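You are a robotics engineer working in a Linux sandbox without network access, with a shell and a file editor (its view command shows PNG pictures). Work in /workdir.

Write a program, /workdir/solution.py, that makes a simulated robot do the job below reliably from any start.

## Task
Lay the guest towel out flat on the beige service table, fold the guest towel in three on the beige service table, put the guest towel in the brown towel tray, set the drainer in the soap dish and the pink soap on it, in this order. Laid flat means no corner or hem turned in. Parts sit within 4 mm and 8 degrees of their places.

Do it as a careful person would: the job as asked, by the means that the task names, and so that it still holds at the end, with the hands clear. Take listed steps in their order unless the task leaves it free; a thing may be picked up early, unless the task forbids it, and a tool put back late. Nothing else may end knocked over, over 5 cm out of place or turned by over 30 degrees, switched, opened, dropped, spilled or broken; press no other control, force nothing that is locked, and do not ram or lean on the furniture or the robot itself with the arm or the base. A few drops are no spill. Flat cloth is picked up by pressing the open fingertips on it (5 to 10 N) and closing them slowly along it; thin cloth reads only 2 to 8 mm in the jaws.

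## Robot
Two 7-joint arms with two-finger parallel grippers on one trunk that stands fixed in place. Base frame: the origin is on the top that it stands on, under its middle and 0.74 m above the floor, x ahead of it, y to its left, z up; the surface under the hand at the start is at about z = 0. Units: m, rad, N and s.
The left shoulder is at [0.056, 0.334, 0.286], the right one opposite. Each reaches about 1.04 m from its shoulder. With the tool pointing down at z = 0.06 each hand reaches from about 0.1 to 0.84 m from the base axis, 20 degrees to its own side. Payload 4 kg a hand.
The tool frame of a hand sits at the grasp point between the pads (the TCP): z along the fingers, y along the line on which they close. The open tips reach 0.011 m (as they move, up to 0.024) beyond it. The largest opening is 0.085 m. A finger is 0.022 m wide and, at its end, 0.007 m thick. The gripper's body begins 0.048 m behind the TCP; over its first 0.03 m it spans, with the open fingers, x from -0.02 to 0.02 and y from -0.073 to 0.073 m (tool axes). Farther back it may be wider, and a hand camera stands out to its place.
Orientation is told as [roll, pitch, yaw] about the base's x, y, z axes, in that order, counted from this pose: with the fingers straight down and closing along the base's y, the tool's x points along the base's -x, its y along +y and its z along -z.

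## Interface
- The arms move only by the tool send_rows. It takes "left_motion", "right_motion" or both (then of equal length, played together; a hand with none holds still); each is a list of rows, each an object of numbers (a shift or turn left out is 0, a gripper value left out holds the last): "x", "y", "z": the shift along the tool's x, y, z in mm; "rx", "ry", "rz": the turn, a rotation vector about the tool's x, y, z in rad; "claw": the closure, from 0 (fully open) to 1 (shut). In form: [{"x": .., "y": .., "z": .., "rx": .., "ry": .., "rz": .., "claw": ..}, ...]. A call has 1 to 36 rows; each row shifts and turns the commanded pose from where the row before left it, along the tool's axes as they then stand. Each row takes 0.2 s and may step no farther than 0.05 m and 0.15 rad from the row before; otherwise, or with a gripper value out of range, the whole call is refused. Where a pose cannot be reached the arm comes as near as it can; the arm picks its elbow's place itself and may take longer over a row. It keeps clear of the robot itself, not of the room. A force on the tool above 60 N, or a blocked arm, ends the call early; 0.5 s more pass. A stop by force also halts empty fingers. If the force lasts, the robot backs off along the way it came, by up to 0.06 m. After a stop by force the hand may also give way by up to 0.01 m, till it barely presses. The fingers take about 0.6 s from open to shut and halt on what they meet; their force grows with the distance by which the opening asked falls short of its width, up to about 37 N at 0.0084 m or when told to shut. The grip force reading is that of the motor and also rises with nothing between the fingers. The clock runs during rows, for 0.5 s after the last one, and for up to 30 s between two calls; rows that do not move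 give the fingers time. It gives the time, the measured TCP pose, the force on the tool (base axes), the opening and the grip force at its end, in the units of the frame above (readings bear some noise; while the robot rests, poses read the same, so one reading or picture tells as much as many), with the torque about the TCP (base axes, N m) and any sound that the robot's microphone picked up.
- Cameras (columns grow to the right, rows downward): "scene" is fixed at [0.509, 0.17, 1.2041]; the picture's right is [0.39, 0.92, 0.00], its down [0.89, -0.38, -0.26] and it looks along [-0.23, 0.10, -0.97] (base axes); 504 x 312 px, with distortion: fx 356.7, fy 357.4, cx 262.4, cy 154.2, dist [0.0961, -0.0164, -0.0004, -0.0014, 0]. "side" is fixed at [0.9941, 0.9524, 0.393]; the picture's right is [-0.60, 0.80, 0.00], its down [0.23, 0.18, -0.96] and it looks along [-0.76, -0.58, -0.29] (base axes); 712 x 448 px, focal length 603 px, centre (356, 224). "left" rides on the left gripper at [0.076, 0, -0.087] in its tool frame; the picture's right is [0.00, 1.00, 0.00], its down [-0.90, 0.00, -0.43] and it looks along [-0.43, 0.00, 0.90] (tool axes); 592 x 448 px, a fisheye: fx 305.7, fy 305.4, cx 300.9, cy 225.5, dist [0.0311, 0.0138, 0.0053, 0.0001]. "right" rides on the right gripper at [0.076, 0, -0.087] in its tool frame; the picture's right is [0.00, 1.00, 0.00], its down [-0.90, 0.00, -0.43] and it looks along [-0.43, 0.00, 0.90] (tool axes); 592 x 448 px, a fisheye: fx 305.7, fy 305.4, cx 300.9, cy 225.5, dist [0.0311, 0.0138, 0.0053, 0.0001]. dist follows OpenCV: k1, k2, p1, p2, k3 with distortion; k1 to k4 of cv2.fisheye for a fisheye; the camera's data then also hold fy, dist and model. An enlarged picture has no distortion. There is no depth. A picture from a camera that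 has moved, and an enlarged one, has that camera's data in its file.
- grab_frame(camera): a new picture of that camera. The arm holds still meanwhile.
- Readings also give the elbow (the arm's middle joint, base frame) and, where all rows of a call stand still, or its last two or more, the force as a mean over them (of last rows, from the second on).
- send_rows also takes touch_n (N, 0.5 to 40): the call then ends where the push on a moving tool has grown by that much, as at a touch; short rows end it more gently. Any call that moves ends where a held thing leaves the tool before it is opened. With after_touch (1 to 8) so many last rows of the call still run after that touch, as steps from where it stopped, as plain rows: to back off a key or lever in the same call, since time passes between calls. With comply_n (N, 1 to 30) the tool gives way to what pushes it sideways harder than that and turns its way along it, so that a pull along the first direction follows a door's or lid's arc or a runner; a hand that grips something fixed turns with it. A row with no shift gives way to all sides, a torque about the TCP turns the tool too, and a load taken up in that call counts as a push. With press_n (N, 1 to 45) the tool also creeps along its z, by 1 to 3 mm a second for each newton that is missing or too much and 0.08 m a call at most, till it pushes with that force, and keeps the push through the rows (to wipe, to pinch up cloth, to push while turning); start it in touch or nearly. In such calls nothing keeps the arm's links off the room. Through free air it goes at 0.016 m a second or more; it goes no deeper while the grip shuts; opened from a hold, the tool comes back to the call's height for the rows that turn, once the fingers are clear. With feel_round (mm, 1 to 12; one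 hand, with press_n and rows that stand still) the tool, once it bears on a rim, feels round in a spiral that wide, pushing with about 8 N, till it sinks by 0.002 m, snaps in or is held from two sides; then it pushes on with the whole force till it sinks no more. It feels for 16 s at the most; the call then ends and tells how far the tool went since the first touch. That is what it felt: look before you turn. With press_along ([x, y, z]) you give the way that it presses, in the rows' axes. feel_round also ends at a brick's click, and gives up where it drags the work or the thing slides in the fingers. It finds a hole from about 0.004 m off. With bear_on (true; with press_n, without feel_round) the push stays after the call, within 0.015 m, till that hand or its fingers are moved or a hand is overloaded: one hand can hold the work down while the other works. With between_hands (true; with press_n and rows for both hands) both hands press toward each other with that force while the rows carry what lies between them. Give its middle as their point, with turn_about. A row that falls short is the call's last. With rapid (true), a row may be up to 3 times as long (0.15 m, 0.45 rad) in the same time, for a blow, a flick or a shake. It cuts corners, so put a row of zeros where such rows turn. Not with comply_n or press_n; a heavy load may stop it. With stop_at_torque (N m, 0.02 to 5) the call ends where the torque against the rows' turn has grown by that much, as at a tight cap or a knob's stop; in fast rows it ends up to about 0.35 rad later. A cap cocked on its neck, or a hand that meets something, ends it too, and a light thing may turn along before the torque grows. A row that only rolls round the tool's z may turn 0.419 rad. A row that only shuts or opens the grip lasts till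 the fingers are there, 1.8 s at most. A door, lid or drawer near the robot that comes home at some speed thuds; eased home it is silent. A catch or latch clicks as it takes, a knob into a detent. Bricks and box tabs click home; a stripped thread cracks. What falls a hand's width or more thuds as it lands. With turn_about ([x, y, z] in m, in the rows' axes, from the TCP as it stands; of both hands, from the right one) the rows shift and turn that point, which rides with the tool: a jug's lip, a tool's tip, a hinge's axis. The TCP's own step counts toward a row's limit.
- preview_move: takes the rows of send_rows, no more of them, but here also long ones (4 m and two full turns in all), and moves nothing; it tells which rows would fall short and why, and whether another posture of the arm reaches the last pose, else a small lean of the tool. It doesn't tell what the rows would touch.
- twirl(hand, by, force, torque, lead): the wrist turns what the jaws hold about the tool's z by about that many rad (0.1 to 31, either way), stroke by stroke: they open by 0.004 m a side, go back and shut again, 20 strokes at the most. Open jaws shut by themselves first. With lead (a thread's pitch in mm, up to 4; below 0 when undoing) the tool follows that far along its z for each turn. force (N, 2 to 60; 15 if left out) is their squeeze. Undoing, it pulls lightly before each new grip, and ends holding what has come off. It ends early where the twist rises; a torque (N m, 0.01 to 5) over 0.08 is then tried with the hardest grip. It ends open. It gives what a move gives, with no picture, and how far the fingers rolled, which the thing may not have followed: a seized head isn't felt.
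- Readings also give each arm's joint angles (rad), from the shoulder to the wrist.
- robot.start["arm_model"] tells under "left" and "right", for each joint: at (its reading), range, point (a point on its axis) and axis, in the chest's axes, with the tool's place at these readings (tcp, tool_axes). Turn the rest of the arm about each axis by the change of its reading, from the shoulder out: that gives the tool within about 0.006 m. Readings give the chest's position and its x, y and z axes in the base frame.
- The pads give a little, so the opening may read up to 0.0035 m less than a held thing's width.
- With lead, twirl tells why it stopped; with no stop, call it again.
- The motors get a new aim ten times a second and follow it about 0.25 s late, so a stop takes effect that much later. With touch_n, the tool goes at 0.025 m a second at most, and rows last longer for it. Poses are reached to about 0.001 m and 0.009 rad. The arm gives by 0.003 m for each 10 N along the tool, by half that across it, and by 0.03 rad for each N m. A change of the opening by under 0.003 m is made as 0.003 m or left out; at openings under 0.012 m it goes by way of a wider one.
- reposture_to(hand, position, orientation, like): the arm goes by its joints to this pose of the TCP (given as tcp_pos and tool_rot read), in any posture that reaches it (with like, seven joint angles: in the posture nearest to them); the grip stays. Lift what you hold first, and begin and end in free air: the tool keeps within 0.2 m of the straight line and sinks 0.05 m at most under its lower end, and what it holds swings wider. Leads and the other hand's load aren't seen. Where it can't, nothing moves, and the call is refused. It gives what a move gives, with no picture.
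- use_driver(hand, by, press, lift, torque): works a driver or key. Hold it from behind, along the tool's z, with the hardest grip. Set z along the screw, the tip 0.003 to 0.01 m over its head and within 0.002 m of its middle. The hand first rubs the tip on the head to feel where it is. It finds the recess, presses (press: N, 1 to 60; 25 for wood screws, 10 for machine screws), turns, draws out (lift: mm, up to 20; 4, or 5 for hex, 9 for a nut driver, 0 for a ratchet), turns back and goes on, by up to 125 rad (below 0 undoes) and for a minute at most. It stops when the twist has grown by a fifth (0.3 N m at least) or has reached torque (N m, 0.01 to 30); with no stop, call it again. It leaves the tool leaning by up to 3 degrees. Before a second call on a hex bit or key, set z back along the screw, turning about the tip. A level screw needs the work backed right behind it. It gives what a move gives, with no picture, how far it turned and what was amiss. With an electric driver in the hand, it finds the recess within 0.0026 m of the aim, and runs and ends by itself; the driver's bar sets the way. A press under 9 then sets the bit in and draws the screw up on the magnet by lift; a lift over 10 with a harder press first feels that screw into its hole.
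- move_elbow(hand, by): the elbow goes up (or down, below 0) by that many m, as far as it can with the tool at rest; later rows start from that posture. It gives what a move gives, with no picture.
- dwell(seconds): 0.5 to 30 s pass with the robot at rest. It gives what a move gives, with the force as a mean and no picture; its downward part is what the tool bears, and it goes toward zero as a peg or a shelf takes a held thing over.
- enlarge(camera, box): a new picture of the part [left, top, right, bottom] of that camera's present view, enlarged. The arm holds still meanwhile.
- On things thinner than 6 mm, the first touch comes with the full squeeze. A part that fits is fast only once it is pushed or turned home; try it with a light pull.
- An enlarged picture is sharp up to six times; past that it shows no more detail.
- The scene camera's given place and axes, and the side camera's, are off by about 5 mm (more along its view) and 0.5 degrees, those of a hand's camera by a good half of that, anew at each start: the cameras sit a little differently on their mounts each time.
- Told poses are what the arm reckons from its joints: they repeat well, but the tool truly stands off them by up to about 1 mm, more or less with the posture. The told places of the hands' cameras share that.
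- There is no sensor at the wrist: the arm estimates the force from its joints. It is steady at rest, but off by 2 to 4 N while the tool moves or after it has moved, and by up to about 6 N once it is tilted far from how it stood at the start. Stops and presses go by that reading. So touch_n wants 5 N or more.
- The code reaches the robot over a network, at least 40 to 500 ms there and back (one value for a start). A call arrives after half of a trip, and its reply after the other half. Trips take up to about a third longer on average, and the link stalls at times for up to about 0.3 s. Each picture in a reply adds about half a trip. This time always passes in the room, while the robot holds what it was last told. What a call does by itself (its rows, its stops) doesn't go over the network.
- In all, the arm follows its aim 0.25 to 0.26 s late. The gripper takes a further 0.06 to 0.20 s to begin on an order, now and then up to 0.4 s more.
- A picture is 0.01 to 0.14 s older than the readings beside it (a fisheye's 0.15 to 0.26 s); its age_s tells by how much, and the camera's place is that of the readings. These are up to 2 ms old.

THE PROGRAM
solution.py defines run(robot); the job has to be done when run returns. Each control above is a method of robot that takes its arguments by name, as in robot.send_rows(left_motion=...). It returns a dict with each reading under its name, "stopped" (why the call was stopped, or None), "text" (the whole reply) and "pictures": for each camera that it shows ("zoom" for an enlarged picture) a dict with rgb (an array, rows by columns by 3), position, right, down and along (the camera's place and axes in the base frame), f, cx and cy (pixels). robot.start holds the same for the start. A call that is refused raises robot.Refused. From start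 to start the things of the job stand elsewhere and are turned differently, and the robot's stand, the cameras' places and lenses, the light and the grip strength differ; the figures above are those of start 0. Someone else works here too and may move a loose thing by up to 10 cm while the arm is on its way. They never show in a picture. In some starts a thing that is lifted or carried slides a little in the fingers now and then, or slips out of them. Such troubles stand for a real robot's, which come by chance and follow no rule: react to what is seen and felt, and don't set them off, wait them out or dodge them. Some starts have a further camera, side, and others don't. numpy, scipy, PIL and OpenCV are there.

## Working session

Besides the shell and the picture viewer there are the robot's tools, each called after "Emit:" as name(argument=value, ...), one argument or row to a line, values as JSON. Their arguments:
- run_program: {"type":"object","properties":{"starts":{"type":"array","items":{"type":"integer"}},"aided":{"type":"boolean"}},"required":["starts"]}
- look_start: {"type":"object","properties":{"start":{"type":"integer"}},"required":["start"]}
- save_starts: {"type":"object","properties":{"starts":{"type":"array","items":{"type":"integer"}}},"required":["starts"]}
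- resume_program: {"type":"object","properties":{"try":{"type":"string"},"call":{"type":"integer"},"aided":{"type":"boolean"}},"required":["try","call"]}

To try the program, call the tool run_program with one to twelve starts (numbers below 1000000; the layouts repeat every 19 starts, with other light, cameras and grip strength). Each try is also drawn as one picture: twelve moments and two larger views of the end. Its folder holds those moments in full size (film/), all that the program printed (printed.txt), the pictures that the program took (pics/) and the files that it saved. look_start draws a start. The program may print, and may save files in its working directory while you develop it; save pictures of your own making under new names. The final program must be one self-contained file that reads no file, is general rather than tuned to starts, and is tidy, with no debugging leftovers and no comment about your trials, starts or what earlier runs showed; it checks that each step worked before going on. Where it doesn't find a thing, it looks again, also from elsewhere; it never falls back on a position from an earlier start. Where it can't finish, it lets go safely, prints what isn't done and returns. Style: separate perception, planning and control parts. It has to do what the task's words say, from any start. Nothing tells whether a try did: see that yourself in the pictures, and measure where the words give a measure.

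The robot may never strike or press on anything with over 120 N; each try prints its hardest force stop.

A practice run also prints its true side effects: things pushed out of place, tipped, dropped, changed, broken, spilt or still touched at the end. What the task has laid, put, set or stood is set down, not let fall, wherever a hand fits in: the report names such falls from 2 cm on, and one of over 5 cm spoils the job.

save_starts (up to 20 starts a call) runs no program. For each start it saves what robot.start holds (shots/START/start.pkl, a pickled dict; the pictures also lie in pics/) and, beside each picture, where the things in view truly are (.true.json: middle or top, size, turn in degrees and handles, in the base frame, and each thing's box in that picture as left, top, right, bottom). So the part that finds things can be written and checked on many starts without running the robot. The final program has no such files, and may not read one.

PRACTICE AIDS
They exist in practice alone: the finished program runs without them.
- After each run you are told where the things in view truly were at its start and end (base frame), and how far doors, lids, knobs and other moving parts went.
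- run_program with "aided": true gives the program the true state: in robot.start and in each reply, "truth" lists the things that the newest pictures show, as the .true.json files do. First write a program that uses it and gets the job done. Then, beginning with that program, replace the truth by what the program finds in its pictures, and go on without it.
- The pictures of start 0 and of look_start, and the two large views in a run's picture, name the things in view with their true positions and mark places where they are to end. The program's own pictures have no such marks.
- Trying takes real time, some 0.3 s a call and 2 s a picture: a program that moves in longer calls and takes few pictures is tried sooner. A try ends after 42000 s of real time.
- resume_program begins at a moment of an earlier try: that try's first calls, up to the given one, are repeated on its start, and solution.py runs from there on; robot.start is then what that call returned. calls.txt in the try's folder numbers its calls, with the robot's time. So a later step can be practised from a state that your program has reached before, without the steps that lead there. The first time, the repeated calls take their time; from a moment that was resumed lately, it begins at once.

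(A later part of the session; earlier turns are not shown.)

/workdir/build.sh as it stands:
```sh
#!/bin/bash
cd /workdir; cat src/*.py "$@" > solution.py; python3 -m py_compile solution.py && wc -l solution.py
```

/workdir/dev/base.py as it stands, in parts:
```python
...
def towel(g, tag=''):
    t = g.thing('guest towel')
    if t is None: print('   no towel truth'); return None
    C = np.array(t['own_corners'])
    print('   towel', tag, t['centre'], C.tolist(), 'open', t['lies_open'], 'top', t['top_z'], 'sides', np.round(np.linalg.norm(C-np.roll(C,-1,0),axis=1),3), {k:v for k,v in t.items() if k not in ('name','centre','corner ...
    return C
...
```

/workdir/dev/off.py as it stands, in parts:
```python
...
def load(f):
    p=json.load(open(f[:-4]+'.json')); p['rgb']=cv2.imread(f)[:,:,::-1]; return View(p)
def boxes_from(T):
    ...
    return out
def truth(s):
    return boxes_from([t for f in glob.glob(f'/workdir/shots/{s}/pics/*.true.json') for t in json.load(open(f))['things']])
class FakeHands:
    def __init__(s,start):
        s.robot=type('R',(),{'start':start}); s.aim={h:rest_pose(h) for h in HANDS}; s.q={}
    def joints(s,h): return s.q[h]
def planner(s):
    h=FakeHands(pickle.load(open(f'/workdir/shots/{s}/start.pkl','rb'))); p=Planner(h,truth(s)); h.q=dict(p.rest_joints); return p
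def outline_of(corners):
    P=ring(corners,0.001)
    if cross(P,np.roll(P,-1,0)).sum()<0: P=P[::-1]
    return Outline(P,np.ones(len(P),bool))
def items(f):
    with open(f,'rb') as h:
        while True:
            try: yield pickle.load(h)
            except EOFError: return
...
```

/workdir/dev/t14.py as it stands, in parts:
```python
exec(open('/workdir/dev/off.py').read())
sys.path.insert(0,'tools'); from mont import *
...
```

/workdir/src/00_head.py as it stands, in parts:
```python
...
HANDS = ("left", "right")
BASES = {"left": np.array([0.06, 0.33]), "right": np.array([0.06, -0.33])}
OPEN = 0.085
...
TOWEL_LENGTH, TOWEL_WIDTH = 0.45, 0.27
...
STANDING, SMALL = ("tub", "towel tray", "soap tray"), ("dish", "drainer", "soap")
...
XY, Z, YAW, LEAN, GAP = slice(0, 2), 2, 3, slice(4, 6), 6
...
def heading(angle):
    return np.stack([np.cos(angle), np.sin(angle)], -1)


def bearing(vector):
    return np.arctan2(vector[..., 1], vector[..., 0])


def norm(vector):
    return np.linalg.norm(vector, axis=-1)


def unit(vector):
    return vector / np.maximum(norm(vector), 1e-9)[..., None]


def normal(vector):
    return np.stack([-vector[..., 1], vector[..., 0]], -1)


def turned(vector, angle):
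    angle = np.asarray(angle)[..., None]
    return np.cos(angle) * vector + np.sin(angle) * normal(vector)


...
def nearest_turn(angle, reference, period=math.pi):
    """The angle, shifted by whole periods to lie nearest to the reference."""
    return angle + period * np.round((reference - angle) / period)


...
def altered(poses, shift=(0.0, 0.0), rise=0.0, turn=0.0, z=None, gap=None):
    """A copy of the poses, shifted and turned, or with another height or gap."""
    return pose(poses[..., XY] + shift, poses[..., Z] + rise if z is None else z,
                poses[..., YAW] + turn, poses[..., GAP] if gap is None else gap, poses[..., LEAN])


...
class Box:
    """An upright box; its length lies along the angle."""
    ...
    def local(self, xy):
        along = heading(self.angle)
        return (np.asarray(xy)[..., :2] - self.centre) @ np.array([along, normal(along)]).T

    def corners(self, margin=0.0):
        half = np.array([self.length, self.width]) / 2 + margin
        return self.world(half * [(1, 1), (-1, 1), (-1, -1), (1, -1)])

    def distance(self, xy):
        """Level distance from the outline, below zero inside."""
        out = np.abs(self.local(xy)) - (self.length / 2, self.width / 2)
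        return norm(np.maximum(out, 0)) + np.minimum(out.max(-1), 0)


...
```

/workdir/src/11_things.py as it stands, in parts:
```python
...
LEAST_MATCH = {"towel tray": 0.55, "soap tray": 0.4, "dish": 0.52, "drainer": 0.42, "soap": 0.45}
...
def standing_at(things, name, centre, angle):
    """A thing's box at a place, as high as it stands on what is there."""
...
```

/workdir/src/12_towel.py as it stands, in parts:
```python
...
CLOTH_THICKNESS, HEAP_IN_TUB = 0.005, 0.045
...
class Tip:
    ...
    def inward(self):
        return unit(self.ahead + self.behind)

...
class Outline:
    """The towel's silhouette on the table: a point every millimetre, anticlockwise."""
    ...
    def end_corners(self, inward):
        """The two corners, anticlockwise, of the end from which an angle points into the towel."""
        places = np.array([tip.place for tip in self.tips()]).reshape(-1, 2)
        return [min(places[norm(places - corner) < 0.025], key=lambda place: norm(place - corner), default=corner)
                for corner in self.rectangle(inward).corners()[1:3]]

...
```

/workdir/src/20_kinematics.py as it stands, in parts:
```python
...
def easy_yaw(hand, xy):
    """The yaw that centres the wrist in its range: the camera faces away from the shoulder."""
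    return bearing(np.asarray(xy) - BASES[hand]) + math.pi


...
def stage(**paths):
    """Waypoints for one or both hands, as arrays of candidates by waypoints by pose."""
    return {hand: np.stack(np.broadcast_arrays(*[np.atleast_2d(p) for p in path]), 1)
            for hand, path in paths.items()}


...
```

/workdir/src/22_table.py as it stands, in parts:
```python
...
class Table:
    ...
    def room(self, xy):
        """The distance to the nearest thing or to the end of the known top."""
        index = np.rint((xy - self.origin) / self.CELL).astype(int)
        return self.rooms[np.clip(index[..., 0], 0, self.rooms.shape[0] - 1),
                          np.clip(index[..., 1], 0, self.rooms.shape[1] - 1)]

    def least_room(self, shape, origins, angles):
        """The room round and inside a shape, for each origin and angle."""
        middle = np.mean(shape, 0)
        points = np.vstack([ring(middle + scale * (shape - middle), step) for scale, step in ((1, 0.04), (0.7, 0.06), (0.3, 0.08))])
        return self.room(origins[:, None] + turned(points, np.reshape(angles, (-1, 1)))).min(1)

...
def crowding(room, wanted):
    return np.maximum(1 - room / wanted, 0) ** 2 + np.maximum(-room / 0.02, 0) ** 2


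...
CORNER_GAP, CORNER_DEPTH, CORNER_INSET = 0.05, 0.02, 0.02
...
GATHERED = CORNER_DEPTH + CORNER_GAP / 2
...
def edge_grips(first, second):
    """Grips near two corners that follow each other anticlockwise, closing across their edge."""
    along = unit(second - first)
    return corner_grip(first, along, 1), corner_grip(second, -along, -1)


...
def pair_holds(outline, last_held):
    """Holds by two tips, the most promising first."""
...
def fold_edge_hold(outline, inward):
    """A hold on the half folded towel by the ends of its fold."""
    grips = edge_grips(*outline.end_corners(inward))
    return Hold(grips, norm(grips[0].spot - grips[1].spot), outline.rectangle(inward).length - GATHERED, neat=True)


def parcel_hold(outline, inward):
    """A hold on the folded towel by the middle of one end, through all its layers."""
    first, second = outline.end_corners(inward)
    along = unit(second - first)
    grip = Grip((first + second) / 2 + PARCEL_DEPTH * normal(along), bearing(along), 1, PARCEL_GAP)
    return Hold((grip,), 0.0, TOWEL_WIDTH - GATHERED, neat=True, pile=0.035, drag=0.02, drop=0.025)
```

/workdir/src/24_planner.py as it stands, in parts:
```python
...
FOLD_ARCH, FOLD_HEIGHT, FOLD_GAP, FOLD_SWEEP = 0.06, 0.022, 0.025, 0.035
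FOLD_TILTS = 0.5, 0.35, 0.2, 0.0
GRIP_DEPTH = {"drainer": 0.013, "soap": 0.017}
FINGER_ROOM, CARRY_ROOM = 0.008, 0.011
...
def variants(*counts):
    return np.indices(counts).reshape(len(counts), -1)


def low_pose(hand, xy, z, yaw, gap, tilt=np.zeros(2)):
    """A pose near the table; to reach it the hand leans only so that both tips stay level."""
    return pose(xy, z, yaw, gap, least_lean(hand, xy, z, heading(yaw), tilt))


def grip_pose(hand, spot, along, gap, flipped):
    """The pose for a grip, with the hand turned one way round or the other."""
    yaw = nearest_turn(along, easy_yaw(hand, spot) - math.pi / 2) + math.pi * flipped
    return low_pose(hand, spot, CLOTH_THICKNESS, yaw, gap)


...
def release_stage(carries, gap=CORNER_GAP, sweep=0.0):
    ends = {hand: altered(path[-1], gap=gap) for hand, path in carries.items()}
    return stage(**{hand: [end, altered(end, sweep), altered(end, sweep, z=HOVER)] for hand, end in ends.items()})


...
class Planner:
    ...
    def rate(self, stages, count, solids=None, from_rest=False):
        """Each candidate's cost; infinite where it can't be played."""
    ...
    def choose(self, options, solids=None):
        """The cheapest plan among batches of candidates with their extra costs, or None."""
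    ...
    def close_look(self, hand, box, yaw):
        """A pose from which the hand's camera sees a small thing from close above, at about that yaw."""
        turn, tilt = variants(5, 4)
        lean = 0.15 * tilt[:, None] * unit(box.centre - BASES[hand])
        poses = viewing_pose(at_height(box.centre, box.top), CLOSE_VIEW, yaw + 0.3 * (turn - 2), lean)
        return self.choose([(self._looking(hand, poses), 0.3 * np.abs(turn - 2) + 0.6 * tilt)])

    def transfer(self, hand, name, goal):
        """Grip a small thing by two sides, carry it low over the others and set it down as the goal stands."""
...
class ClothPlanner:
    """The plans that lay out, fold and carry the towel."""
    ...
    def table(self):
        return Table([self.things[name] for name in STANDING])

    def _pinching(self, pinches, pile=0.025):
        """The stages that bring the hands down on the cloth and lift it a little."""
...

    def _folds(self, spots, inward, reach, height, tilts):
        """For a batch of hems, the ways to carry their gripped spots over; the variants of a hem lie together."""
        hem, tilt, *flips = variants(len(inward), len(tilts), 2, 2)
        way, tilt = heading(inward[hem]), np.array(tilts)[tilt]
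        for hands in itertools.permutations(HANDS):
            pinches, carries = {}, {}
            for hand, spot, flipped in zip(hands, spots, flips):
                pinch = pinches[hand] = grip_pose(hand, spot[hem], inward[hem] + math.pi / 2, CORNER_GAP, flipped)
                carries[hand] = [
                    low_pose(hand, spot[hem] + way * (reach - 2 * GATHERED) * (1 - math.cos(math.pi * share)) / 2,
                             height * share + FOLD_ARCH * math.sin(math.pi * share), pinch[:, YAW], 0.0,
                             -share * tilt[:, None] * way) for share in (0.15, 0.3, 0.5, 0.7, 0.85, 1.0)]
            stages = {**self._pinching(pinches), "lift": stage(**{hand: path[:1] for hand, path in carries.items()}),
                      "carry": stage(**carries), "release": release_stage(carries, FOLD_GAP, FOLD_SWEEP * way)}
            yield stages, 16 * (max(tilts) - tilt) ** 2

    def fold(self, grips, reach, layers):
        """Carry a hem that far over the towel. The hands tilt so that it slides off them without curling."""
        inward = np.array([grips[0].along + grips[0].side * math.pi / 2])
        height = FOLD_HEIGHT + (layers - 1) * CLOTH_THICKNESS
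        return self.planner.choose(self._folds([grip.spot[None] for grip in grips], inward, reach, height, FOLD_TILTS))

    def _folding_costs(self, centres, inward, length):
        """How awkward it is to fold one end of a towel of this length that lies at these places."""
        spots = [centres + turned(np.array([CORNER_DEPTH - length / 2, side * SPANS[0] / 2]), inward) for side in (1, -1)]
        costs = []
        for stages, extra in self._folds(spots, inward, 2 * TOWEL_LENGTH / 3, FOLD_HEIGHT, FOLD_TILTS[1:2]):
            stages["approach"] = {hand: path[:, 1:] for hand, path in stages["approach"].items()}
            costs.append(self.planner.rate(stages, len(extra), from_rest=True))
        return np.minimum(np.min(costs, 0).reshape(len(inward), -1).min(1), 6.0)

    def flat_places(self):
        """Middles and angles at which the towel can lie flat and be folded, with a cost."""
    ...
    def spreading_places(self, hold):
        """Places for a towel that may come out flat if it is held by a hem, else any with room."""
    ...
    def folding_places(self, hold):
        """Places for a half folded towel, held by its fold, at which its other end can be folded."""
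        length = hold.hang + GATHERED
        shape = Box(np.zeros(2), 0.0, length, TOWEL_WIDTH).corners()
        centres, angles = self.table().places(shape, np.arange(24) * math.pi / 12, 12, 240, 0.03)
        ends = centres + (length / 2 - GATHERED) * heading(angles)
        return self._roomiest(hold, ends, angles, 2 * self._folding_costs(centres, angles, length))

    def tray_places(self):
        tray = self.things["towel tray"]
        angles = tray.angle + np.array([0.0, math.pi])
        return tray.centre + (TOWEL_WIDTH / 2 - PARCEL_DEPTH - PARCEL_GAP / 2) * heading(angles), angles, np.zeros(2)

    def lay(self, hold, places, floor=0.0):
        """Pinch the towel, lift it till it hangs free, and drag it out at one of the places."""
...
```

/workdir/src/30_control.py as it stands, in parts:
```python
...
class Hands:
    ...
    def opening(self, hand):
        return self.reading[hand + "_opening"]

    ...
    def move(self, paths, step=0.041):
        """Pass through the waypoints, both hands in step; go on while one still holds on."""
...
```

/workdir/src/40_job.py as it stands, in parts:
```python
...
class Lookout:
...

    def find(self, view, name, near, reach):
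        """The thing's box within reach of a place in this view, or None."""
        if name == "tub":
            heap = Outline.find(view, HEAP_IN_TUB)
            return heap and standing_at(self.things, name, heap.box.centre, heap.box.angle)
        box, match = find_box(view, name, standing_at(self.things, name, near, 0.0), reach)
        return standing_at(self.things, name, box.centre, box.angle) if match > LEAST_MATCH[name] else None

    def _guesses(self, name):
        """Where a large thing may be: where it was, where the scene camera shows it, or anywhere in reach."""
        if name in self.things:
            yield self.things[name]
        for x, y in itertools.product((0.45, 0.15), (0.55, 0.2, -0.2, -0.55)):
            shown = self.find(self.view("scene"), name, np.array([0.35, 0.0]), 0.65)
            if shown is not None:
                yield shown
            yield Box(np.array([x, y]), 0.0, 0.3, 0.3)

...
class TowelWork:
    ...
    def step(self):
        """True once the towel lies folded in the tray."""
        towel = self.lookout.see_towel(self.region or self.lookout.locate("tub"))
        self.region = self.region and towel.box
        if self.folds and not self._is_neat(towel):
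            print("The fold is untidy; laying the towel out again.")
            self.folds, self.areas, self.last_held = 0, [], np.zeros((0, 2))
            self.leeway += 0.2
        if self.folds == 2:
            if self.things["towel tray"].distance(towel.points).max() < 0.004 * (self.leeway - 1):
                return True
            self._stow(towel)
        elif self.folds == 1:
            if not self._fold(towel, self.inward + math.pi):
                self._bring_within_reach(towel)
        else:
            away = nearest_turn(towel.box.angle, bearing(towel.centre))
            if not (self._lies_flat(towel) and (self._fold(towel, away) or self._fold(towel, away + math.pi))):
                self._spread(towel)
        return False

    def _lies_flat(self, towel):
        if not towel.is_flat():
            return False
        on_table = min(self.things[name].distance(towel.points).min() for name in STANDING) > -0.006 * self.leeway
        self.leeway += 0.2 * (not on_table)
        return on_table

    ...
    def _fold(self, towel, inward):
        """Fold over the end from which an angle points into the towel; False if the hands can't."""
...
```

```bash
        hands.move(plan["lift"])
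        if not all(map(hands.holds, holders)):
            raise Setback("a pinch came up empty")
        self.region = towel.box
        return plan

    def _set_down(self, plan):
        """Carry the towel to its place and let go. Tells whether every grip held till then."""
        self.hands.move(plan["carry"])
        holders = [hand for hand in plan["carry"] if self.hands.holds(hand)]
        self.last_held = np.array([self.hands.place(hand)[XY] for hand in holders]).reshape(-1, 2)
        self.hands.move({hand: poses[0] for hand, poses in plan["release"].items()})
        self.hands.move({hand: poses[1:] for hand, poses in plan["release"].items()})
        return len(holders) == len(plan["carry"])

    def _drag_out(self, hold, plan):
        """Lay the hanging towel down, and note where it should then be."""
        last_rows = np.mean([poses[-2:, XY] for poses in plan["carry"].values()], 0)
        way = unit(last_rows[1] - last_rows[0])
        self.region = Box(last_rows[1] + way * (GATHERED - hold.hang) / 2, bearing(way),
                          hold.hang + GATHERED, 2 * hold.footprint[0, 1])
        self._set_down(plan)

    def _holds_for(self, towel):
        """Ways to lift a towel that is not flat yet, the most promising first."""
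        yield from bunch_holds(towel, self.things["tub"].centre, self.things["tub"].angle)
        if len(self.areas) >= 4 and max(self.areas[-3:]) < 1.05 * max(self.areas[:-3]):
            self.areas = []
        else:
            yield from pair_holds(towel, self.last_held)[:14]
        yield from tip_holds(towel, self.last_held)
        yield from bunch_holds(towel, towel.centre, towel.box.angle)

    def _pull_taut(self, hold, plan):
        """Part the hands till the towel is taut; the distance tells how it hangs."""
        hands = self.hands
        if all(map(hands.holds, HANDS)):
            hands.feel(plan["pull"], force=7.0)
        holders = [hand for hand in HANDS if hands.holds(hand)]
        if not holders:
            raise Slip("the towel slipped out of the fingers")
        taut = norm(hands.place("left") - hands.place("right")) - 0.006
        if len(holders) == 2:
            choices = [Hold((), span, hang_for(span), neat=True) for span in (taut, min(taut, hold.span), min(taut, SPANS[0]))]
        else:
            choices = [replace(ONE_HANDED, hang=hang) for hang in (ONE_HANDED.hang, 0.35, 0.25)]
        for hold in choices:
            plan = self.planner.lay_held(holders, hold)
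            if plan is not None:
                if len(holders) == 1:
                    hands.move(plan["approach"])
                hands.move(plan["hoist"])
                return hold, plan
        raise Setback("found no way to lay the towel down")

    def _spread(self, towel):
        self.areas.append(towel.area)
        for hold in self._holds_for(towel):
            plan = self.planner.lay(hold, self.planner.spreading_places(hold))
            if plan is not None:
                self.hands.move(self._take_hold(towel, hold.grips, plan)["hoist"])
                if hold.slack or not all(map(self.hands.holds, plan["hoist"])):
                    hold, plan = self._pull_taut(hold, plan)
                self._drag_out(hold, plan)
                return
        raise Setback("found no way to take hold of the towel")

    def _fold(self, towel, inward):
        """Fold over the end from which an angle points into the towel; False if the hands can't."""
        grips, box = edge_grips(*towel.end_corners(inward)), towel.rectangle(inward)
        plan = self.planner.fold(grips, min(box.length, 2 * TOWEL_LENGTH / 3) - 0.01, self.folds + 1)
        if plan is None:
            return False
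        held = self._set_down(self._take_hold(towel, grips, plan))
        self.folds, self.inward, self.flap_in_sight = (self.folds + 1) * held, box.angle, True
        length = TOWEL_LENGTH * (3 - self.folds) / 3
        self.region = replace(box, centre=box.world(((box.length - length) / 2, 0.0)), length=length + 0.04)
        return True

    def _bring_within_reach(self, towel):
        """Lay the half folded towel down where its other end can be folded."""
        hold = fold_edge_hold(towel, self.inward)
        plan = self.planner.lay(hold, self.planner.folding_places(hold))
        if plan is None:
            self.folds = 0
            raise Setback("found no way to make the second fold")
        self.hands.move(self._take_hold(towel, hold.grips, plan)["hoist"])
        self._drag_out(hold, plan)
        self.inward = self.region.angle + math.pi

    def _stow(self, towel):
        self.lookout.locate("towel tray")
        holds = [parcel_hold(towel, self.inward + turn) for turn in (math.pi / 2, -math.pi / 2)]
        for hold in holds:
            plan = self.planner.lay(hold, self.planner.tray_places(), TRAY_FLOOR)
            if plan is not None:
                self.hands.move(self._take_hold(towel, hold.grips, plan)["hoist"])
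                self._drag_out(hold, plan)
                self.inward, self.flap_in_sight = self.region.angle + math.pi / 2, False
                return
        self.folds = 0
        raise Setback("found no way to carry the towel to the tray")


# ======================================================================================
# The job: the drainer and the soap
# ======================================================================================

class SoapWork:
    """Each step measures the parts and sets the next one in its place."""

    def __init__(self, hands, planner, lookout):
        self.hands, self.planner, self.lookout, self.things = hands, planner, lookout, planner.things
        self.hand = self.drainer_home = None
        self.drainer_is_in = False

    def step(self):
        """True once the drainer is in the dish with the soap square on it."""
        things = self.things
        if self.hand is None:
            tray = self.lookout.locate("soap tray")
            hand = min(HANDS, key=lambda hand: norm(BASES[hand] - tray.centre))
            for name in SMALL:
                self.lookout.inspect(hand, name)
            self.hand, self.drainer_home = hand, things["drainer"]
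        drainer = self.lookout.inspect(self.hand, "drainer")
        self.drainer_is_in &= sits_on(drainer, things["dish"], 0.008, 0.12)
        if self.drainer_is_in:
            if sits_on(self.lookout.inspect(self.hand, "soap"), drainer, 0.0025, 0.07):
                return True
            self._transfer("soap", drainer)
        elif things["dish"].distance(ring(drainer.corners(), 0.01)).min() < 0:
            self._transfer("drainer", self.drainer_home, exactly=False)
        else:
            self._transfer("drainer", self.lookout.inspect(self.hand, "dish"))
            self.drainer_is_in = True
        return False

    def _grip(self, name, plan):
        hands, hand, thing = self.hands, self.hand, self.things[name]
        hands.move(plan["approach"])
        hands.move(plan["over"])
        seen = self.lookout.find(self.lookout.view(hand), name, thing.centre, 0.02)
        if seen is None or not sits_on(seen, thing, 0.009, 0.15):
            raise Setback(f"the {name} is not where it was seen")
        hands.move(plan["descend"])
        hands.feel(plan["touch"])
        if hands.place(hand)[Z] > plan["touch"][hand][0, Z] + 0.004:
            raise Setback(f"a finger touched something beside the {name}")
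        hands.set_gap([hand], 0.0)
        if abs(hands.opening(hand) - plan["grip"][hand][0, GAP]) > 0.008:
            raise Setback(f"the fingers did not get the {name}")

    def _transfer(self, name, place, exactly=True):
        """Set a thing down at a box's place. If it comes to stand too high or too low, take it back."""
        hands, hand = self.hands, self.hand
        goal = standing_at(self.things, name, place.centre, place.angle)
        plan = self.planner.transfer(hand, name, goal)
        if plan is None:
            raise Setback(f"found no way to take the {name}")
        self._grip(name, plan)
        grip, carry, put = (altered(plan[part][hand], gap=0.0) for part in ("grip", "carry", "put"))
        hands.move({hand: carry}, step=0.02)
        height = hands.lower(hand, put[0])
        if exactly and not -0.003 < height < 0.0075:
            hands.move({hand: [carry[1], carry[0], altered(grip[0], rise=CARRY_ROOM)]}, step=0.02)
            raise Setback(f"the {name} did not come to stand in its place")
        hands.set_gap([hand], plan["release"][hand][0, GAP])
        hands.move({hand: plan["release"][hand][1]})
        self.things[name] = goal


# ======================================================================================
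# The job as a whole
# ======================================================================================

class Job:
    def __init__(self, robot):
        self.hands = Hands(robot)
        self.planner = Planner(self.hands, things={})
        self.lookout = Lookout(self.hands, self.planner)
        self.towel = TowelWork(self.hands, self.planner, self.lookout)
        self.soap = SoapWork(self.hands, self.planner, self.lookout)

    def survey(self):
        self.take_rest_posture()
        for name in STANDING:
            self.lookout.locate(name)
        return True

    def take_rest_posture(self):
        for hand in HANDS[::-1]:
            self.hands.reposture(hand, rest_pose(hand), self.planner.rest_joints[hand])

    def let_go(self):
        """Set down what is held, open the hands and bring them to rest, as far as each can be done."""
        hands = self.hands

        def lower():
            holders = [hand for hand in HANDS if hands.holds(hand)]
            high = {h: air_pose(h, hands.aim[h][XY], HOVER, hands.aim[h][YAW], 0.0) for h in holders if hands.aim[h][Z] > HOVER}
            if high:
                hands.move(high)
            for hand in holders:
                hands.feel({hand: altered(hands.aim[hand], z=0.008)})

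        def open_fingers():
            hands.move({h: altered(p, gap=np.clip(hands.opening(h) + 0.012, CORNER_GAP, OPEN)) for h, p in hands.aim.items()})

        def rise():
            hands.move({h: altered(p, z=max(p[Z], HOVER + 0.03)) for h, p in hands.aim.items()})

        def retreat():
            plan = self.planner.retreat()
            if plan is not None:
                hands.move(plan["approach"])

        for part in (lower, open_fingers, rise, retreat, self.take_rest_posture):
            with contextlib.suppress(Setback):
                part()

    def persist(self, step, tries):
        """Repeat a step till it finds its work done."""
        for _ in range(tries):
            try:
                if step():
                    return True
            except Setback as setback:
                print("Trying again:", setback)
                self.let_go()
        return False

    def undone(self, towel_done, soap_done):
        tasks = ["lay the towel out flat", "fold it in three", "put it in the tray", "set the drainer in the dish",
                 "set the soap on the drainer"]
        return tasks[3 + self.soap.drainer_is_in + soap_done if towel_done else self.towel.folds:]


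def run(robot):
    job, towel_done, soap_done = Job(robot), False, False
    try:
        towel_done = job.persist(job.survey, 3) and job.persist(job.towel.step, 45)
        soap_done = towel_done and job.persist(job.soap.step, 20)
    finally:
        job.let_go()
        undone = job.undone(towel_done, soap_done)
        print("Not done: " + "; ".join(undone) if undone else "The job is done.")
E
./build.sh
```

```text
1762 solution.py
```

```bash
cd /workdir && python3 - <<'E'
def sub(f,a,b):
    s=open(f).read(); assert s.count(a)==1,(f,a,s.count(a)); open(f,'w').write(s.replace(a,b))
f='src/40_job.py'
sub(f,'''        plan = self.planner.fold(grips, min(box.length, 2 * TOWEL_LENGTH / 3) - 0.01, self.folds + 1)
''','''        reach = box.length if self.folds else 2 * TOWEL_LENGTH / 3
        plan = self.planner.fold(grips, reach - 0.01, self.folds + 1)
''')
sub(f,'''            hands.move({h: altered(p, gap=np.clip(hands.opening(h) + 0.012, CORNER_GAP, OPEN)) for h, p in hands.aim.items()})
''','''            hands.move({h: altered(p, gap=p[GAP] or np.clip(hands.opening(h) + 0.012, CORNER_GAP, OPEN))
                        for h, p in hands.aim.items()})
''')
sub(f,'def find(self, view, name, near, reach):','def find(self, view, name, near, reach, strictness=1.0):')
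sub(f,'if match > LEAST_MATCH[name] else','if match > strictness * LEAST_MATCH[name] else')
sub(f,'np.array([0.35, 0.0]), 0.65)','np.array([0.35, 0.0]), 0.65, strictness=0.7)')
f='dev/off.py'
sub(f,'return Outline(P,np.ones(len(P),bool))','return Outline(P,np.ones(len(P),bool),None)')
sub(f,'''def truth(s):
    return boxes_from([t for f in glob.glob(f'/workdir/shots/{s}/pics/*.true.json') for t in json.load(open(f))['things']])''','''def truth(s):
    B=boxes_from([t for f in glob.glob(f'/workdir/shots/{s}/pics/*.true.json') for t in json.load(open(f))['things']])
    if 'dish' not in B:
        d,q=B['drainer'],B['soap']; B['dish']=Box(d.centre+0.094*unit(d.centre-q.centre),d.angle,0.11,0.07,0.02)
    return B''')
E
cat > dev/t10.py <<'E'
exec(open('/workdir/dev/off.py').read())
def tilt(pl,way): return None if pl is None else round(max(abs(p[-1][LEAN]@way) for p in pl['carry'].values()).item(),2)
for s in (list(map(int,sys.argv[1:])) or range(19)):
    P=planner(s); p=ClothPlanner(P); t=time.time(); c,a,k=p.flat_places()
    shape=Box(np.zeros(2),0,0.45,0.27).corners(); room=p.table().least_room(shape,c,a); i=(0.5*k+crowding(room,0.03)).argmin()
    line=f'{s:2d} flat {c[i].round(2)} {a[i]:.2f} k {k[i]:.2f} room {room[i]:.3f} {time.time()-t:.1f}s |'
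    box=Box(c[i],a[i],0.45,0.27); o=outline_of(box.corners()); away=nearest_turn(box.angle,bearing(box.centre))
    T=[tilt(p.fold(edge_grips(*o.end_corners(x)),0.29,1),heading(x)) for x in (away,away+math.pi)]; line+=f' tilts {T}'
    inw=away if T[0] is not None else away+math.pi
    half=Box(c[i]+0.06*heading(inw),inw,0.295,0.28); o=outline_of(half.corners())
    line+=f' 2nd {tilt(p.fold(edge_grips(*o.end_corners(inw+math.pi)),0.285,2),heading(inw))}'
    if None in T or s in (1,):
        h=fold_edge_hold(o,inw); t=time.time(); pl=p.folding_places(h); q=p.lay(h,pl); line+=f' reloc {pl[2][:3].round(1)} {q and np.mean([v[-1,:2] for v in q["carry"].values()],0).round(2)} {time.time()-t:.1f}s'
    done=Box(half.centre-0.07*heading(inw),inw,0.155,0.28); o=outline_of(done.corners())
    line+=' stow '+str([(lambda q: q and list(q['touch'])[0][0])(p.lay(parcel_hold(o,inw+x),p.tray_places(),0.004)) for x in (math.pi/2,-math.pi/2)])
    B=P.things; hand='left'
    for y in (math.pi/2,-math.pi/2,0): line+=' '+('ok' if P.close_look(hand,B['dish'],easy_yaw(hand,B['dish'].centre)+y) else 'NOLOOK')
    for n,base in (('drainer','dish'),('soap','drainer')):
        g=standing_at(B,n,B[base].centre,B[base].angle); q=P.transfer(hand,n,g)
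        line+=f' {n} '+('NONE' if q is None else str(np.r_[B[n].local(q['touch'][hand][0]),q['touch'][hand][0][[2,6]],norm(q['touch'][hand][0][LEAN]),q['carry'][hand][0][Z]].round(3).tolist())); B[n]=g
    print(line,flush=True)
E
./build.sh && python3 dev/t10.py
```

```text
1764 solution.py
 0 flat [0.25 0.18] 0.39 k 6.00 room 0.022 3.2s | tilts [None, None] 2nd None reloc [0.6 0.6 0.6] None 3.6s stow ['l', 'r'] ok ok ok drainer [0.0, 0.0, 0.011, 0.073, 0.0, 0.044] soap [0.0, 0.0, 0.012, 0.058, 0.0, 0.048]
 1 flat [ 0.31 -0.12] 0.65 k 0.64 room 0.036 3.0s | tilts [0.5, 0.35] 2nd 0.35 reloc [0.3 0.4 0.4] [ 0.24 -0.18] 4.7s stow ['r', 'r'] ok ok ok drainer [0.0, 0.0, 0.011, 0.073, 0.0, 0.044] soap [0.0, 0.0, 0.012, 0.058, 0.0, 0.048]
 2 flat [ 0.3  -0.12] 0.52 k 0.74 room 0.025 3.0s | tilts [0.5, 0.35] 2nd 0.0 stow ['r', 'r'] ok ok ok drainer [0.0, 0.0, 0.011, 0.073, 0.0, 0.044] soap [0.0, 0.0, 0.012, 0.058, 0.0, 0.048]
 3 flat [ 0.34 -0.17] 0.39 k 0.63 room 0.028 3.0s | tilts [0.5, 0.35] 2nd 0.35 stow ['r', 'r'] ok ok ok drainer [0.0, 0.0, 0.011, 0.073, 0.0, 0.044] soap [0.0, 0.0, 0.012, 0.058, 0.0, 0.048]
 4 flat [ 0.3  -0.11] 0.52 k 0.97 room 0.033 2.8s | tilts [0.5, 0.35] 2nd 0.0 stow ['r', 'r'] ok ok ok drainer [0.0, 0.0, 0.011, 0.073, 0.0, 0.044] soap [0.0, 0.0, 0.012, 0.058, 0.0, 0.048]
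 5 flat [0.36 0.07] 2.36 k 0.39 room 0.030 3.1s | tilts [0.5, 0.35] 2nd 0.5 stow ['r', 'l'] ok ok ok drainer [0.0, 0.0, 0.011, 0.073, 0.0, 0.044] soap [0.0, 0.0, 0.012, 0.058, 0.0, 0.048]
 6 flat [ 0.33 -0.15] 0.52 k 0.70 room 0.042 2.8s | tilts [0.5, 0.35] 2nd 0.35 stow ['r', 'r'] ok ok ok drainer [0.0, 0.0, 0.011, 0.073, 0.0, 0.044] soap [0.0, 0.0, 0.012, 0.058, 0.0, 0.048]
 7 flat [ 0.39 -0.07] 2.88 k 0.55 room 0.021 2.9s | tilts [0.5, 0.35] 2nd 0.35 stow ['r', None] ok ok ok drainer [0.0, 0.0, 0.011, 0.073, 0.0, 0.044] soap [0.0, 0.0, 0.012, 0.058, 0.0, 0.048]
 8 flat [ 0.28 -0.15] 0.52 k 0.95 room 0.009 3.1s | tilts [0.5, 0.35] 2nd 0.5 stow ['r', 'r'] ok ok ok drainer [0.0, 0.0, 0.011, 0.073, 0.0, 0.044] soap [0.0, 0.0, 0.012, 0.058, 0.0, 0.048]
 9 flat [0.35 0.08] 2.23 k 0.38 room 0.031 3.3s | tilts [0.5, 0.5] 2nd 0.35 stow ['l', 'l'] ok ok ok drainer [0.0, 0.0, 0.011, 0.073, 0.0, 0.044] soap [0.0, 0.0, 0.012, 0.058, 0.0, 0.048]
10 flat [ 0.41 -0.08] 2.88 k 0.49 room 0.010 2.8s | tilts [0.5, 0.2] 2nd 0.35 stow ['r', 'r'] ok ok ok drainer [0.0, 0.0, 0.011, 0.073, 0.0, 0.044] soap [0.0, 0.0, 0.012, 0.058, 0.0, 0.048]
11 flat [ 0.3  -0.13] 0.52 k 0.58 room 0.024 3.0s | tilts [0.5, 0.2] 2nd 0.2 stow ['r', 'r'] ok ok ok drainer [0.0, 0.0, 0.011, 0.073, 0.0, 0.044] soap [0.0, 0.0, 0.012, 0.058, 0.0, 0.048]
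12 flat [ 0.39 -0.08] 2.88 k 0.65 room 0.031 2.8s | tilts [0.5, 0.35] 2nd 0.35 stow ['r', 'r'] ok ok ok drainer [0.0, 0.0, 0.011, 0.073, 0.0, 0.044] soap [0.0, 0.0, 0.012, 0.058, 0.0, 0.048]
13 flat [ 0.3  -0.13] 0.52 k 0.63 room 0.028 2.9s | tilts [0.5, 0.2] 2nd 0.2 stow ['r', 'r'] ok ok ok drainer [0.0, 0.0, 0.011, 0.073, 0.0, 0.044] soap [0.0, 0.0, 0.012, 0.058, 0.0, 0.048]
14 flat [ 0.4  -0.09] 2.75 k 0.46 room 0.032 3.2s | tilts [0.5, 0.35] 2nd 0.5 stow ['r', 'r'] ok ok ok drainer [0.0, 0.0, 0.011, 0.073, 0.0, 0.044] soap [0.0, 0.0, 0.012, 0.058, 0.0, 0.048]
15 flat [ 0.32 -0.14] 0.52 k 0.61 room 0.035 3.2s | tilts [0.5, 0.35] 2nd 0.35 stow ['r', 'r'] ok ok ok drainer [0.0, 0.0, 0.011, 0.073, 0.0, 0.044] soap [0.0, 0.0, 0.012, 0.058, 0.0, 0.048]
16 flat [ 0.4  -0.19] 0.52 k 0.49 room 0.033 3.3s | tilts [0.5, 0.5] 2nd 0.5 stow ['r', 'r'] ok ok ok drainer [0.0, 0.0, 0.011, 0.073, 0.0, 0.044] soap [0.0, 0.0, 0.012, 0.058, 0.0, 0.048]
17 flat [ 0.32 -0.13] 0.52 k 0.65 room 0.044 2.6s | tilts [0.5, 0.35] 2nd 0.35 stow ['r', 'r'] ok ok ok drainer [0.0, 0.0, 0.011, 0.073, 0.0, 0.044] soap [0.0, 0.0, 0.012, 0.058, 0.0, 0.048]
18 flat [ 0.35 -0.09] 2.75 k 0.53 room 0.027 2.8s | tilts [0.5, 0.35] 2nd 0.35 stow ['r', 'r'] ok ok ok drainer [0.0, 0.0, 0.011, 0.073, 0.0, 0.044] soap [0.0, 0.0, 0.012, 0.058, 0.0, 0.048]
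```

```bash
cd /workdir && cat > dev/t16.py <<'E'
exec(open('/workdir/dev/off.py').read())
P=planner(0); p=ClothPlanner(P); T=p.table()
shape=Box(np.zeros(2),0,0.45,0.27).corners()
O=T.cells[::3,::3][T.rooms[::3,::3]>0]; C=[];A=[];R=[]
for a in np.arange(48)*math.pi/24:
    r=T.least_room(shape,O,a); k=r>0.004; C+=list(O[k]); A+=[a]*k.sum(); R+=list(r[k])
C,A,R=map(np.array,(C,A,R)); print(len(C))
for tl in (0.35,0.2):
    FOLD_TILTS=(0.5,tl)
    k=p._folding_costs(C,A,0.45); i=np.argsort(k)[:12]; print(tl,(k<6).sum()); print(np.c_[C[i],A[i],R[i],k[i]])
im=np.full((*T.rooms.shape,3),255,np.uint8); im[T.rooms<0]=160; im=cv2.resize(im,None,fx=3,fy=3,interpolation=0)
px=lambda q:np.rint((q-T.origin)/T.CELL*3)[...,::-1].astype(np.int32)
for j in i[:4]:
    b=Box(C[j],A[j],0.45,0.27); cv2.polylines(im,[px(b.corners())],True,(200,120,0),1); cv2.polylines(im,[px(b.corners()[1:3])],False,(0,0,255),2)
cv2.polylines(im,[px(Box(np.array([0.18,0.2]),0,0.78,1.2).corners())],True,(0,0,0),1)
cv2.imwrite('view/m.jpg',im)
E
python3 dev/t16.py
```

```text
224
0.35 1
[[0.389 0.19  1.571 0.004 2.074]
 [0.284 0.1   0.    0.008 6.   ]
 [0.284 0.13  0.    0.009 6.   ]
 [0.284 0.115 0.    0.012 6.   ]
 [0.299 0.115 0.    0.006 6.   ]
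 [0.299 0.13  0.    0.006 6.   ]
 [0.269 0.1   0.131 0.006 6.   ]
 [0.299 0.1   0.    0.006 6.   ]
 [0.269 0.13  0.131 0.009 6.   ]
 [0.269 0.145 0.131 0.012 6.   ]
 [0.269 0.16  0.131 0.01  6.   ]
 [0.284 0.085 0.131 0.006 6.   ]]
0.2 3
[[0.389 0.19  1.571 0.004 1.137]
 [0.284 0.085 3.272 0.006 1.471]
 [0.299 0.1   3.142 0.006 2.528]
 [0.284 0.1   0.    0.008 6.   ]
 [0.299 0.115 0.    0.006 6.   ]
 [0.284 0.115 0.    0.012 6.   ]
 [0.284 0.13  0.    0.009 6.   ]
 [0.299 0.1   0.    0.006 6.   ]
 [0.269 0.13  0.131 0.009 6.   ]
 [0.269 0.145 0.131 0.012 6.   ]
 [0.269 0.16  0.131 0.01  6.   ]
 [0.284 0.085 0.131 0.006 6.   ]]
```

View /workdir/view/m.jpg

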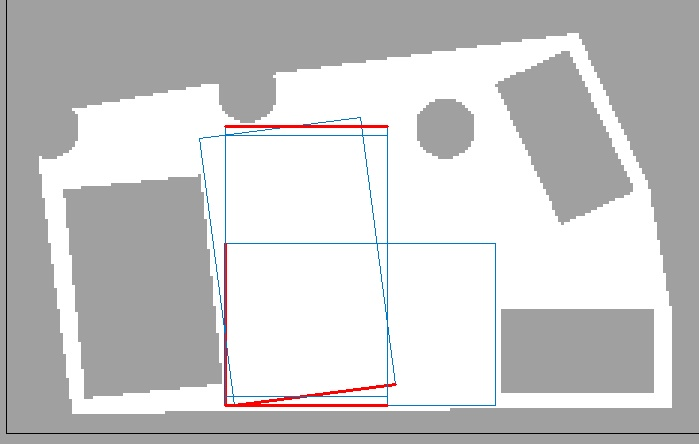

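```bash
cd /workdir && cat > dev/t16.py <<'E'
exec(open('/workdir/dev/off.py').read())
P=planner(0); p=ClothPlanner(P); T=p.table()
shape=Box(np.zeros(2),0,0.45,0.27).corners()
def costs(centres,inward,length,tilt,side,inset=0.02):
    spots = [centres + turned(np.array([CORNER_DEPTH - length / 2, s * (0.135-inset)]), inward) for s in (1, -1)]
    hem,*flips=variants(len(inward),2,2); way=heading(inward[hem]); out=[]
    for hands in itertools.permutations(HANDS):
        pinches,carries={},{}
        for hand,spot,flipped in zip(hands,spots,flips):
            g=grip_pose(hand,spot[hem],inward[hem]+math.pi/2,CORNER_GAP,flipped)
            pinch=pinches[hand]=low_pose(hand,spot[hem],0.005,g[:,YAW],CORNER_GAP,side*normal(way))
            carries[hand]=[low_pose(hand,spot[hem]+way*(0.29-2*GATHERED)*(1-math.cos(math.pi*sh))/2,0.022*sh+0.06*math.sin(math.pi*sh),pinch[:,YAW],0.0,side*normal(way)-sh*tilt*way) for sh in (0.15,0.3,0.5,0.7,0.85,1.0)]
        st={**p._pinching(pinches),"lift":stage(**{h:q[:1] for h,q in carries.items()}),"carry":stage(**carries),"release":release_stage(carries,0.025,0.035*way)}
        st["approach"]={h:q[:,1:] for h,q in st["approach"].items()}
        out.append(P.rate(st,len(hem),from_rest=True))
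    return np.min(out,0).reshape(len(inward),-1).min(1)
for extend in (0,1):
    if extend:
        T.rooms=np.min([0.56-T.cells[...,0]]+[P.things[n].distance(T.cells) for n in STANDING]+[norm(T.cells-q)-0.05 for q in (*BASES.values(),np.zeros(2))],0)
    O=T.cells[::3,::3][T.rooms[::3,::3]>0]; C=[];A=[];R=[]
    for a in np.arange(48)*math.pi/24:
        r=T.least_room(shape,O,a); k=r>0.008; C+=list(O[k]); A+=[a]*k.sum(); R+=list(r[k])
    C,A,R=map(np.array,(C,A,R)); print('extend',extend,len(C),R.max())
    for tl,side,inset in ((0.35,0,.02),(0.2,0,.02),(0,0,.02),(0.35,0.3,.02),(0.35,-0.3,.02),(0.35,0.55,.02),(0.35,-0.55,.02),(0.35,0,.05)):
        k=costs(C,A,0.45,tl,side,inset); i=np.argsort(k-60*R)[:2]; print(tl,side,inset,(k<6).sum(),np.c_[C[i],A[i],R[i],k[i]].round(3).tolist())
E
python3 dev/t16.py
```

```text
extend 0 121 0.017278040060102896
0.35 0 0.02 0 [[0.284, 0.115, 0.0, 0.012, inf], [0.284, 0.13, 0.0, 0.009, inf]]
0.2 0 0.02 1 [[0.284, 0.1, 3.272, 0.009, 1.659], [0.284, 0.115, 0.0, 0.012, inf]]
0 0 0.02 11 [[0.284, 0.115, 3.142, 0.012, 0.74], [0.284, 0.1, 3.272, 0.009, 0.547]]
0.35 0.3 0.02 13 [[0.254, 0.205, 0.785, 0.015, 1.019], [0.254, 0.19, 0.654, 0.011, 1.385]]
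0.35 -0.3 0.02 36 [[0.254, 0.145, 3.534, 0.017, 0.887], [0.254, 0.16, 3.665, 0.012, 0.606]]
0.35 0.55 0.02 7 [[0.254, 0.19, 0.654, 0.011, 1.166], [0.224, 0.22, 0.785, 0.009, 1.064]]
0.35 -0.55 0.02 35 [[0.254, 0.175, 3.665, 0.015, 0.462], [0.239, 0.205, 3.927, 0.015, 0.534]]
0.35 0 0.05 0 [[0.284, 0.115, 0.0, 0.012, inf], [0.284, 0.13, 0.0, 0.009, inf]]
extend 1 947 0.08000034633620447
0.35 0 0.02 0 [[0.284, 0.115, 0.0, 0.012, inf], [0.284, 0.13, 0.0, 0.009, inf]]
0.2 0 0.02 6 [[0.299, 0.1, 3.272, 0.02, 1.494], [0.284, 0.1, 3.272, 0.02, 1.656]]
0 0 0.02 32 [[0.284, 0.115, 3.272, 0.024, 0.766], [0.284, 0.1, 3.272, 0.02, 0.548]]
0.35 0.3 0.02 16 [[0.254, 0.205, 0.785, 0.015, 1.019], [0.284, 0.175, 0.524, 0.015, 1.262]]
0.35 -0.3 0.02 70 [[0.269, 0.16, 3.534, 0.031, 0.729], [0.269, 0.145, 3.534, 0.027, 0.727]]
0.35 0.55 0.02 12 [[0.224, 0.205, 0.785, 0.02, 1.609], [0.314, 0.115, 3.142, 0.021, 1.72]]
0.35 -0.55 0.02 70 [[0.269, 0.175, 3.534, 0.031, 0.795], [0.269, 0.16, 3.534, 0.031, 0.872]]
0.35 0 0.05 0 [[0.284, 0.115, 0.0, 0.012, inf], [0.284, 0.13, 0.0, 0.009, inf]]
```

```bash
cd /workdir && python3 - <<'E'
def sub(f,a,b):
    s=open(f).read(); assert s.count(a)==1,(f,a,s.count(a)); open(f,'w').write(s.replace(a,b))
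f='src/24_planner.py'
sub(f,'FOLD_TILTS = 0.5, 0.35, 0.2, 0.0\n','FOLD_TILTS, SIDE_LEANS = (0.5, 0.35, 0.2), (0.0, 0.3, -0.3, 0.5, -0.5)\n')
sub(f,'''def grip_pose(hand, spot, along, gap, flipped):''','''def grip_pose(hand, spot, along, gap, flipped, tilt=np.zeros(2)):''')
sub(f,'''low_pose(hand, spot, CLOTH_THICKNESS, yaw, gap)''','''low_pose(hand, spot, CLOTH_THICKNESS, yaw, gap, tilt)''')
sub(f,'''    def _folds(self, spots, inward, reach, height, tilts):''','''    def _folds(self, spots, inward, reach, height, tilts, leans):''')
sub(f,'''        hem, tilt, *flips = variants(len(inward), len(tilts), 2, 2)
        way, tilt = heading(inward[hem]), np.array(tilts)[tilt]
''','''        hem, tilt, lean, *flips = variants(len(inward), len(tilts), len(leans), 2, 2)
        way, tilt = heading(inward[hem]), np.array(tilts)[tilt]
        lean = np.array(leans)[lean, None] * normal(way)
''')
sub(f,'inward[hem] + math.pi / 2, CORNER_GAP, flipped)','inward[hem] + math.pi / 2, CORNER_GAP, flipped, lean)')
sub(f,'-share * tilt[:, None] * way)','lean - share * tilt[:, None] * way)')
sub(f,'yield stages, 16 * (max(tilts) - tilt) ** 2','yield stages, 16 * (max(tilts) - tilt) ** 2 + 2.5 * norm(lean)')
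sub(f,'''        return self.planner.choose(self._folds([grip.spot[None] for grip in grips], inward, reach, height, FOLD_TILTS))''','''        spots = [grip.spot[None] for grip in grips]
        return self.planner.choose(self._folds(spots, inward, reach, height, FOLD_TILTS, SIDE_LEANS))''')
sub(f,'FOLD_HEIGHT, FOLD_TILTS[1:2]):','FOLD_HEIGHT, FOLD_TILTS[1:2], SIDE_LEANS[:3]):')
sub(f,'len(extra), from_rest=True))','len(extra), from_rest=True) + extra)')
f='src/40_job.py'
sub(f,'''            away = nearest_turn(towel.box.angle, bearing(towel.centre))
            if not (self._lies_flat(towel) and (self._fold(towel, away) or self._fold(towel, away + math.pi))):''','''            homeward = nearest_turn(towel.box.angle, bearing(-towel.centre))
            if not (self._lies_flat(towel) and (self._fold(towel, homeward) or self._fold(towel, homeward + math.pi))):''')
sub('dev/t10.py','bearing(box.centre))','bearing(-box.centre))')
sub('dev/t10.py',"    B=P.things; hand","""    o=outline_of(box.corners()); line+=' lay '+''.join('.' if p.lay(h,p.spreading_places(h)) is None else 'y' for h in pair_holds(o,np.zeros((0,2)))[:4])
    print(line,flush=True); continue
    B=P.things; hand""")
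E
python3 - <<'E'
exec(open('/workdir/dev/off.py').read())
for s in range(19):
    T=[t for f in glob.glob(f'/workdir/shots/{s}/pics/*.true.json') for t in json.load(open(f))['things'] if t['name'].startswith('beige')][0]
    tb=Box(np.array(T['top'][:2]),math.radians(T['yaw']),*T['size']); B=truth(s)
    print(s,[round(-tb.distance(B[n].corners()).max().item(),3) for n in STANDING],[round(-tb.distance(q).item(),3) for q in (*BASES.values(),np.zeros(2))])
E
python3 dev/t10.py
```

```text
0 [0.139, 0.06, 0.07] [0.27, 0.07, 0.21]
1 [0.146, 0.029, 0.07] [0.12, 0.12, 0.06]
2 [0.166, 0.072, 0.07] [0.12, 0.12, 0.06]
3 [0.155, 0.026, 0.07] [0.12, 0.12, 0.06]
4 [0.152, 0.042, 0.07] [0.12, 0.12, 0.06]
5 [0.13, 0.034, 0.07] [0.069, 0.159, 0.26]
6 [0.133, 0.053, 0.07] [0.12, 0.12, 0.06]
7 [0.165, 0.056, 0.07] [0.12, 0.12, 0.06]
8 [0.138, 0.025, 0.07] [0.07, 0.17, 0.11]
9 [0.134, 0.063, 0.07] [0.069, 0.159, 0.26]
10 [0.144, 0.057, 0.07] [0.12, 0.12, 0.06]
11 [0.186, 0.043, 0.07] [0.12, 0.12, 0.06]
12 [0.172, 0.046, 0.07] [0.12, 0.12, 0.06]
13 [0.175, 0.017, 0.07] [0.12, 0.12, 0.06]
14 [0.16, 0.03, 0.07] [0.12, 0.12, 0.06]
15 [0.137, 0.009, 0.07] [0.12, 0.12, 0.06]
16 [0.152, 0.023, 0.07] [0.12, 0.12, 0.06]
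17 [0.152, 0.046, 0.07] [0.12, 0.12, 0.06]
18 [0.148, 0.036, 0.07] [0.12, 0.12, 0.06]
 0 flat [0.24 0.2 ] 0.79 k 2.41 room 0.019 10.4s | tilts [0.5, 0.5] 2nd 0.5 stow ['l', 'r'] lay y.y.
 1 flat [ 0.31 -0.12] 0.65 k 0.64 room 0.036 9.3s | tilts [0.5, 0.5] 2nd 0.5 reloc [0.3 0.4 0.4] [ 0.55 -0.12] 12.2s stow ['r', 'r'] lay yyyy
 2 flat [ 0.3  -0.12] 0.52 k 0.74 room 0.025 8.4s | tilts [0.35, 0.5] 2nd 0.5 stow ['r', 'r'] lay .yyy
 3 flat [ 0.34 -0.17] 0.39 k 0.63 room 0.028 9.0s | tilts [0.5, 0.5] 2nd 0.5 stow ['r', 'r'] lay yyyy
 4 flat [ 0.3  -0.11] 0.52 k 0.97 room 0.033 7.9s | tilts [0.35, 0.5] 2nd 0.5 stow ['r', 'r'] lay .yyy
 5 flat [0.36 0.07] 2.36 k 0.39 room 0.030 8.5s | tilts [0.35, 0.5] 2nd 0.5 stow ['l', 'r'] lay yyyy
 6 flat [ 0.33 -0.15] 0.52 k 0.70 room 0.042 7.8s | tilts [0.5, 0.5] 2nd 0.5 stow ['r', 'r'] lay .yyy
 7 flat [ 0.39 -0.07] 2.88 k 0.55 room 0.021 8.1s | tilts [0.35, 0.5] 2nd 0.5 stow ['r', 'r'] lay yy.y
 8 flat [ 0.28 -0.15] 0.52 k 0.95 room 0.009 9.2s | tilts [0.5, 0.5] 2nd 0.5 stow ['r', 'r'] lay yyyy
 9 flat [0.35 0.08] 2.23 k 0.38 room 0.031 9.3s | tilts [0.5, 0.5] 2nd 0.5 stow ['l', 'l'] lay yyyy
10 flat [ 0.43 -0.12] 0.00 k 1.12 room 0.023 7.8s | tilts [0.35, 0.5] 2nd 0.5 stow ['r', 'r'] lay y.yy
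11 flat [ 0.3  -0.13] 0.52 k 0.58 room 0.024 8.4s | tilts [0.5, 0.5] 2nd 0.5 stow ['r', 'r'] lay .yyy
12 flat [ 0.39 -0.08] 2.88 k 0.65 room 0.031 8.1s | tilts [0.35, 0.5] 2nd 0.5 stow ['r', 'r'] lay yy..
13 flat [ 0.3  -0.13] 0.52 k 0.63 room 0.028 7.8s | tilts [0.5, 0.5] 2nd 0.5 stow ['r', 'r'] lay .yyy
14 flat [ 0.4  -0.09] 2.75 k 0.46 room 0.032 8.5s | tilts [0.35, 0.5] 2nd 0.5 stow ['r', 'r'] lay yyyy
15 flat [ 0.32 -0.14] 0.52 k 0.61 room 0.035 8.3s | tilts [0.5, 0.5] 2nd 0.5 stow ['r', 'r'] lay yyyy
16 flat [ 0.4  -0.19] 0.52 k 0.49 room 0.033 8.7s | tilts [0.5, 0.5] 2nd 0.5 stow ['r', 'r'] lay yy.y
17 flat [ 0.32 -0.13] 0.52 k 0.65 room 0.044 8.1s | tilts [0.35, 0.5] 2nd 0.5 stow ['r', 'r'] lay yyyy
18 flat [ 0.35 -0.09] 2.75 k 0.52 room 0.027 8.6s | tilts [0.35, 0.5] 2nd 0.5 stow ['r', 'r'] lay yy..
```

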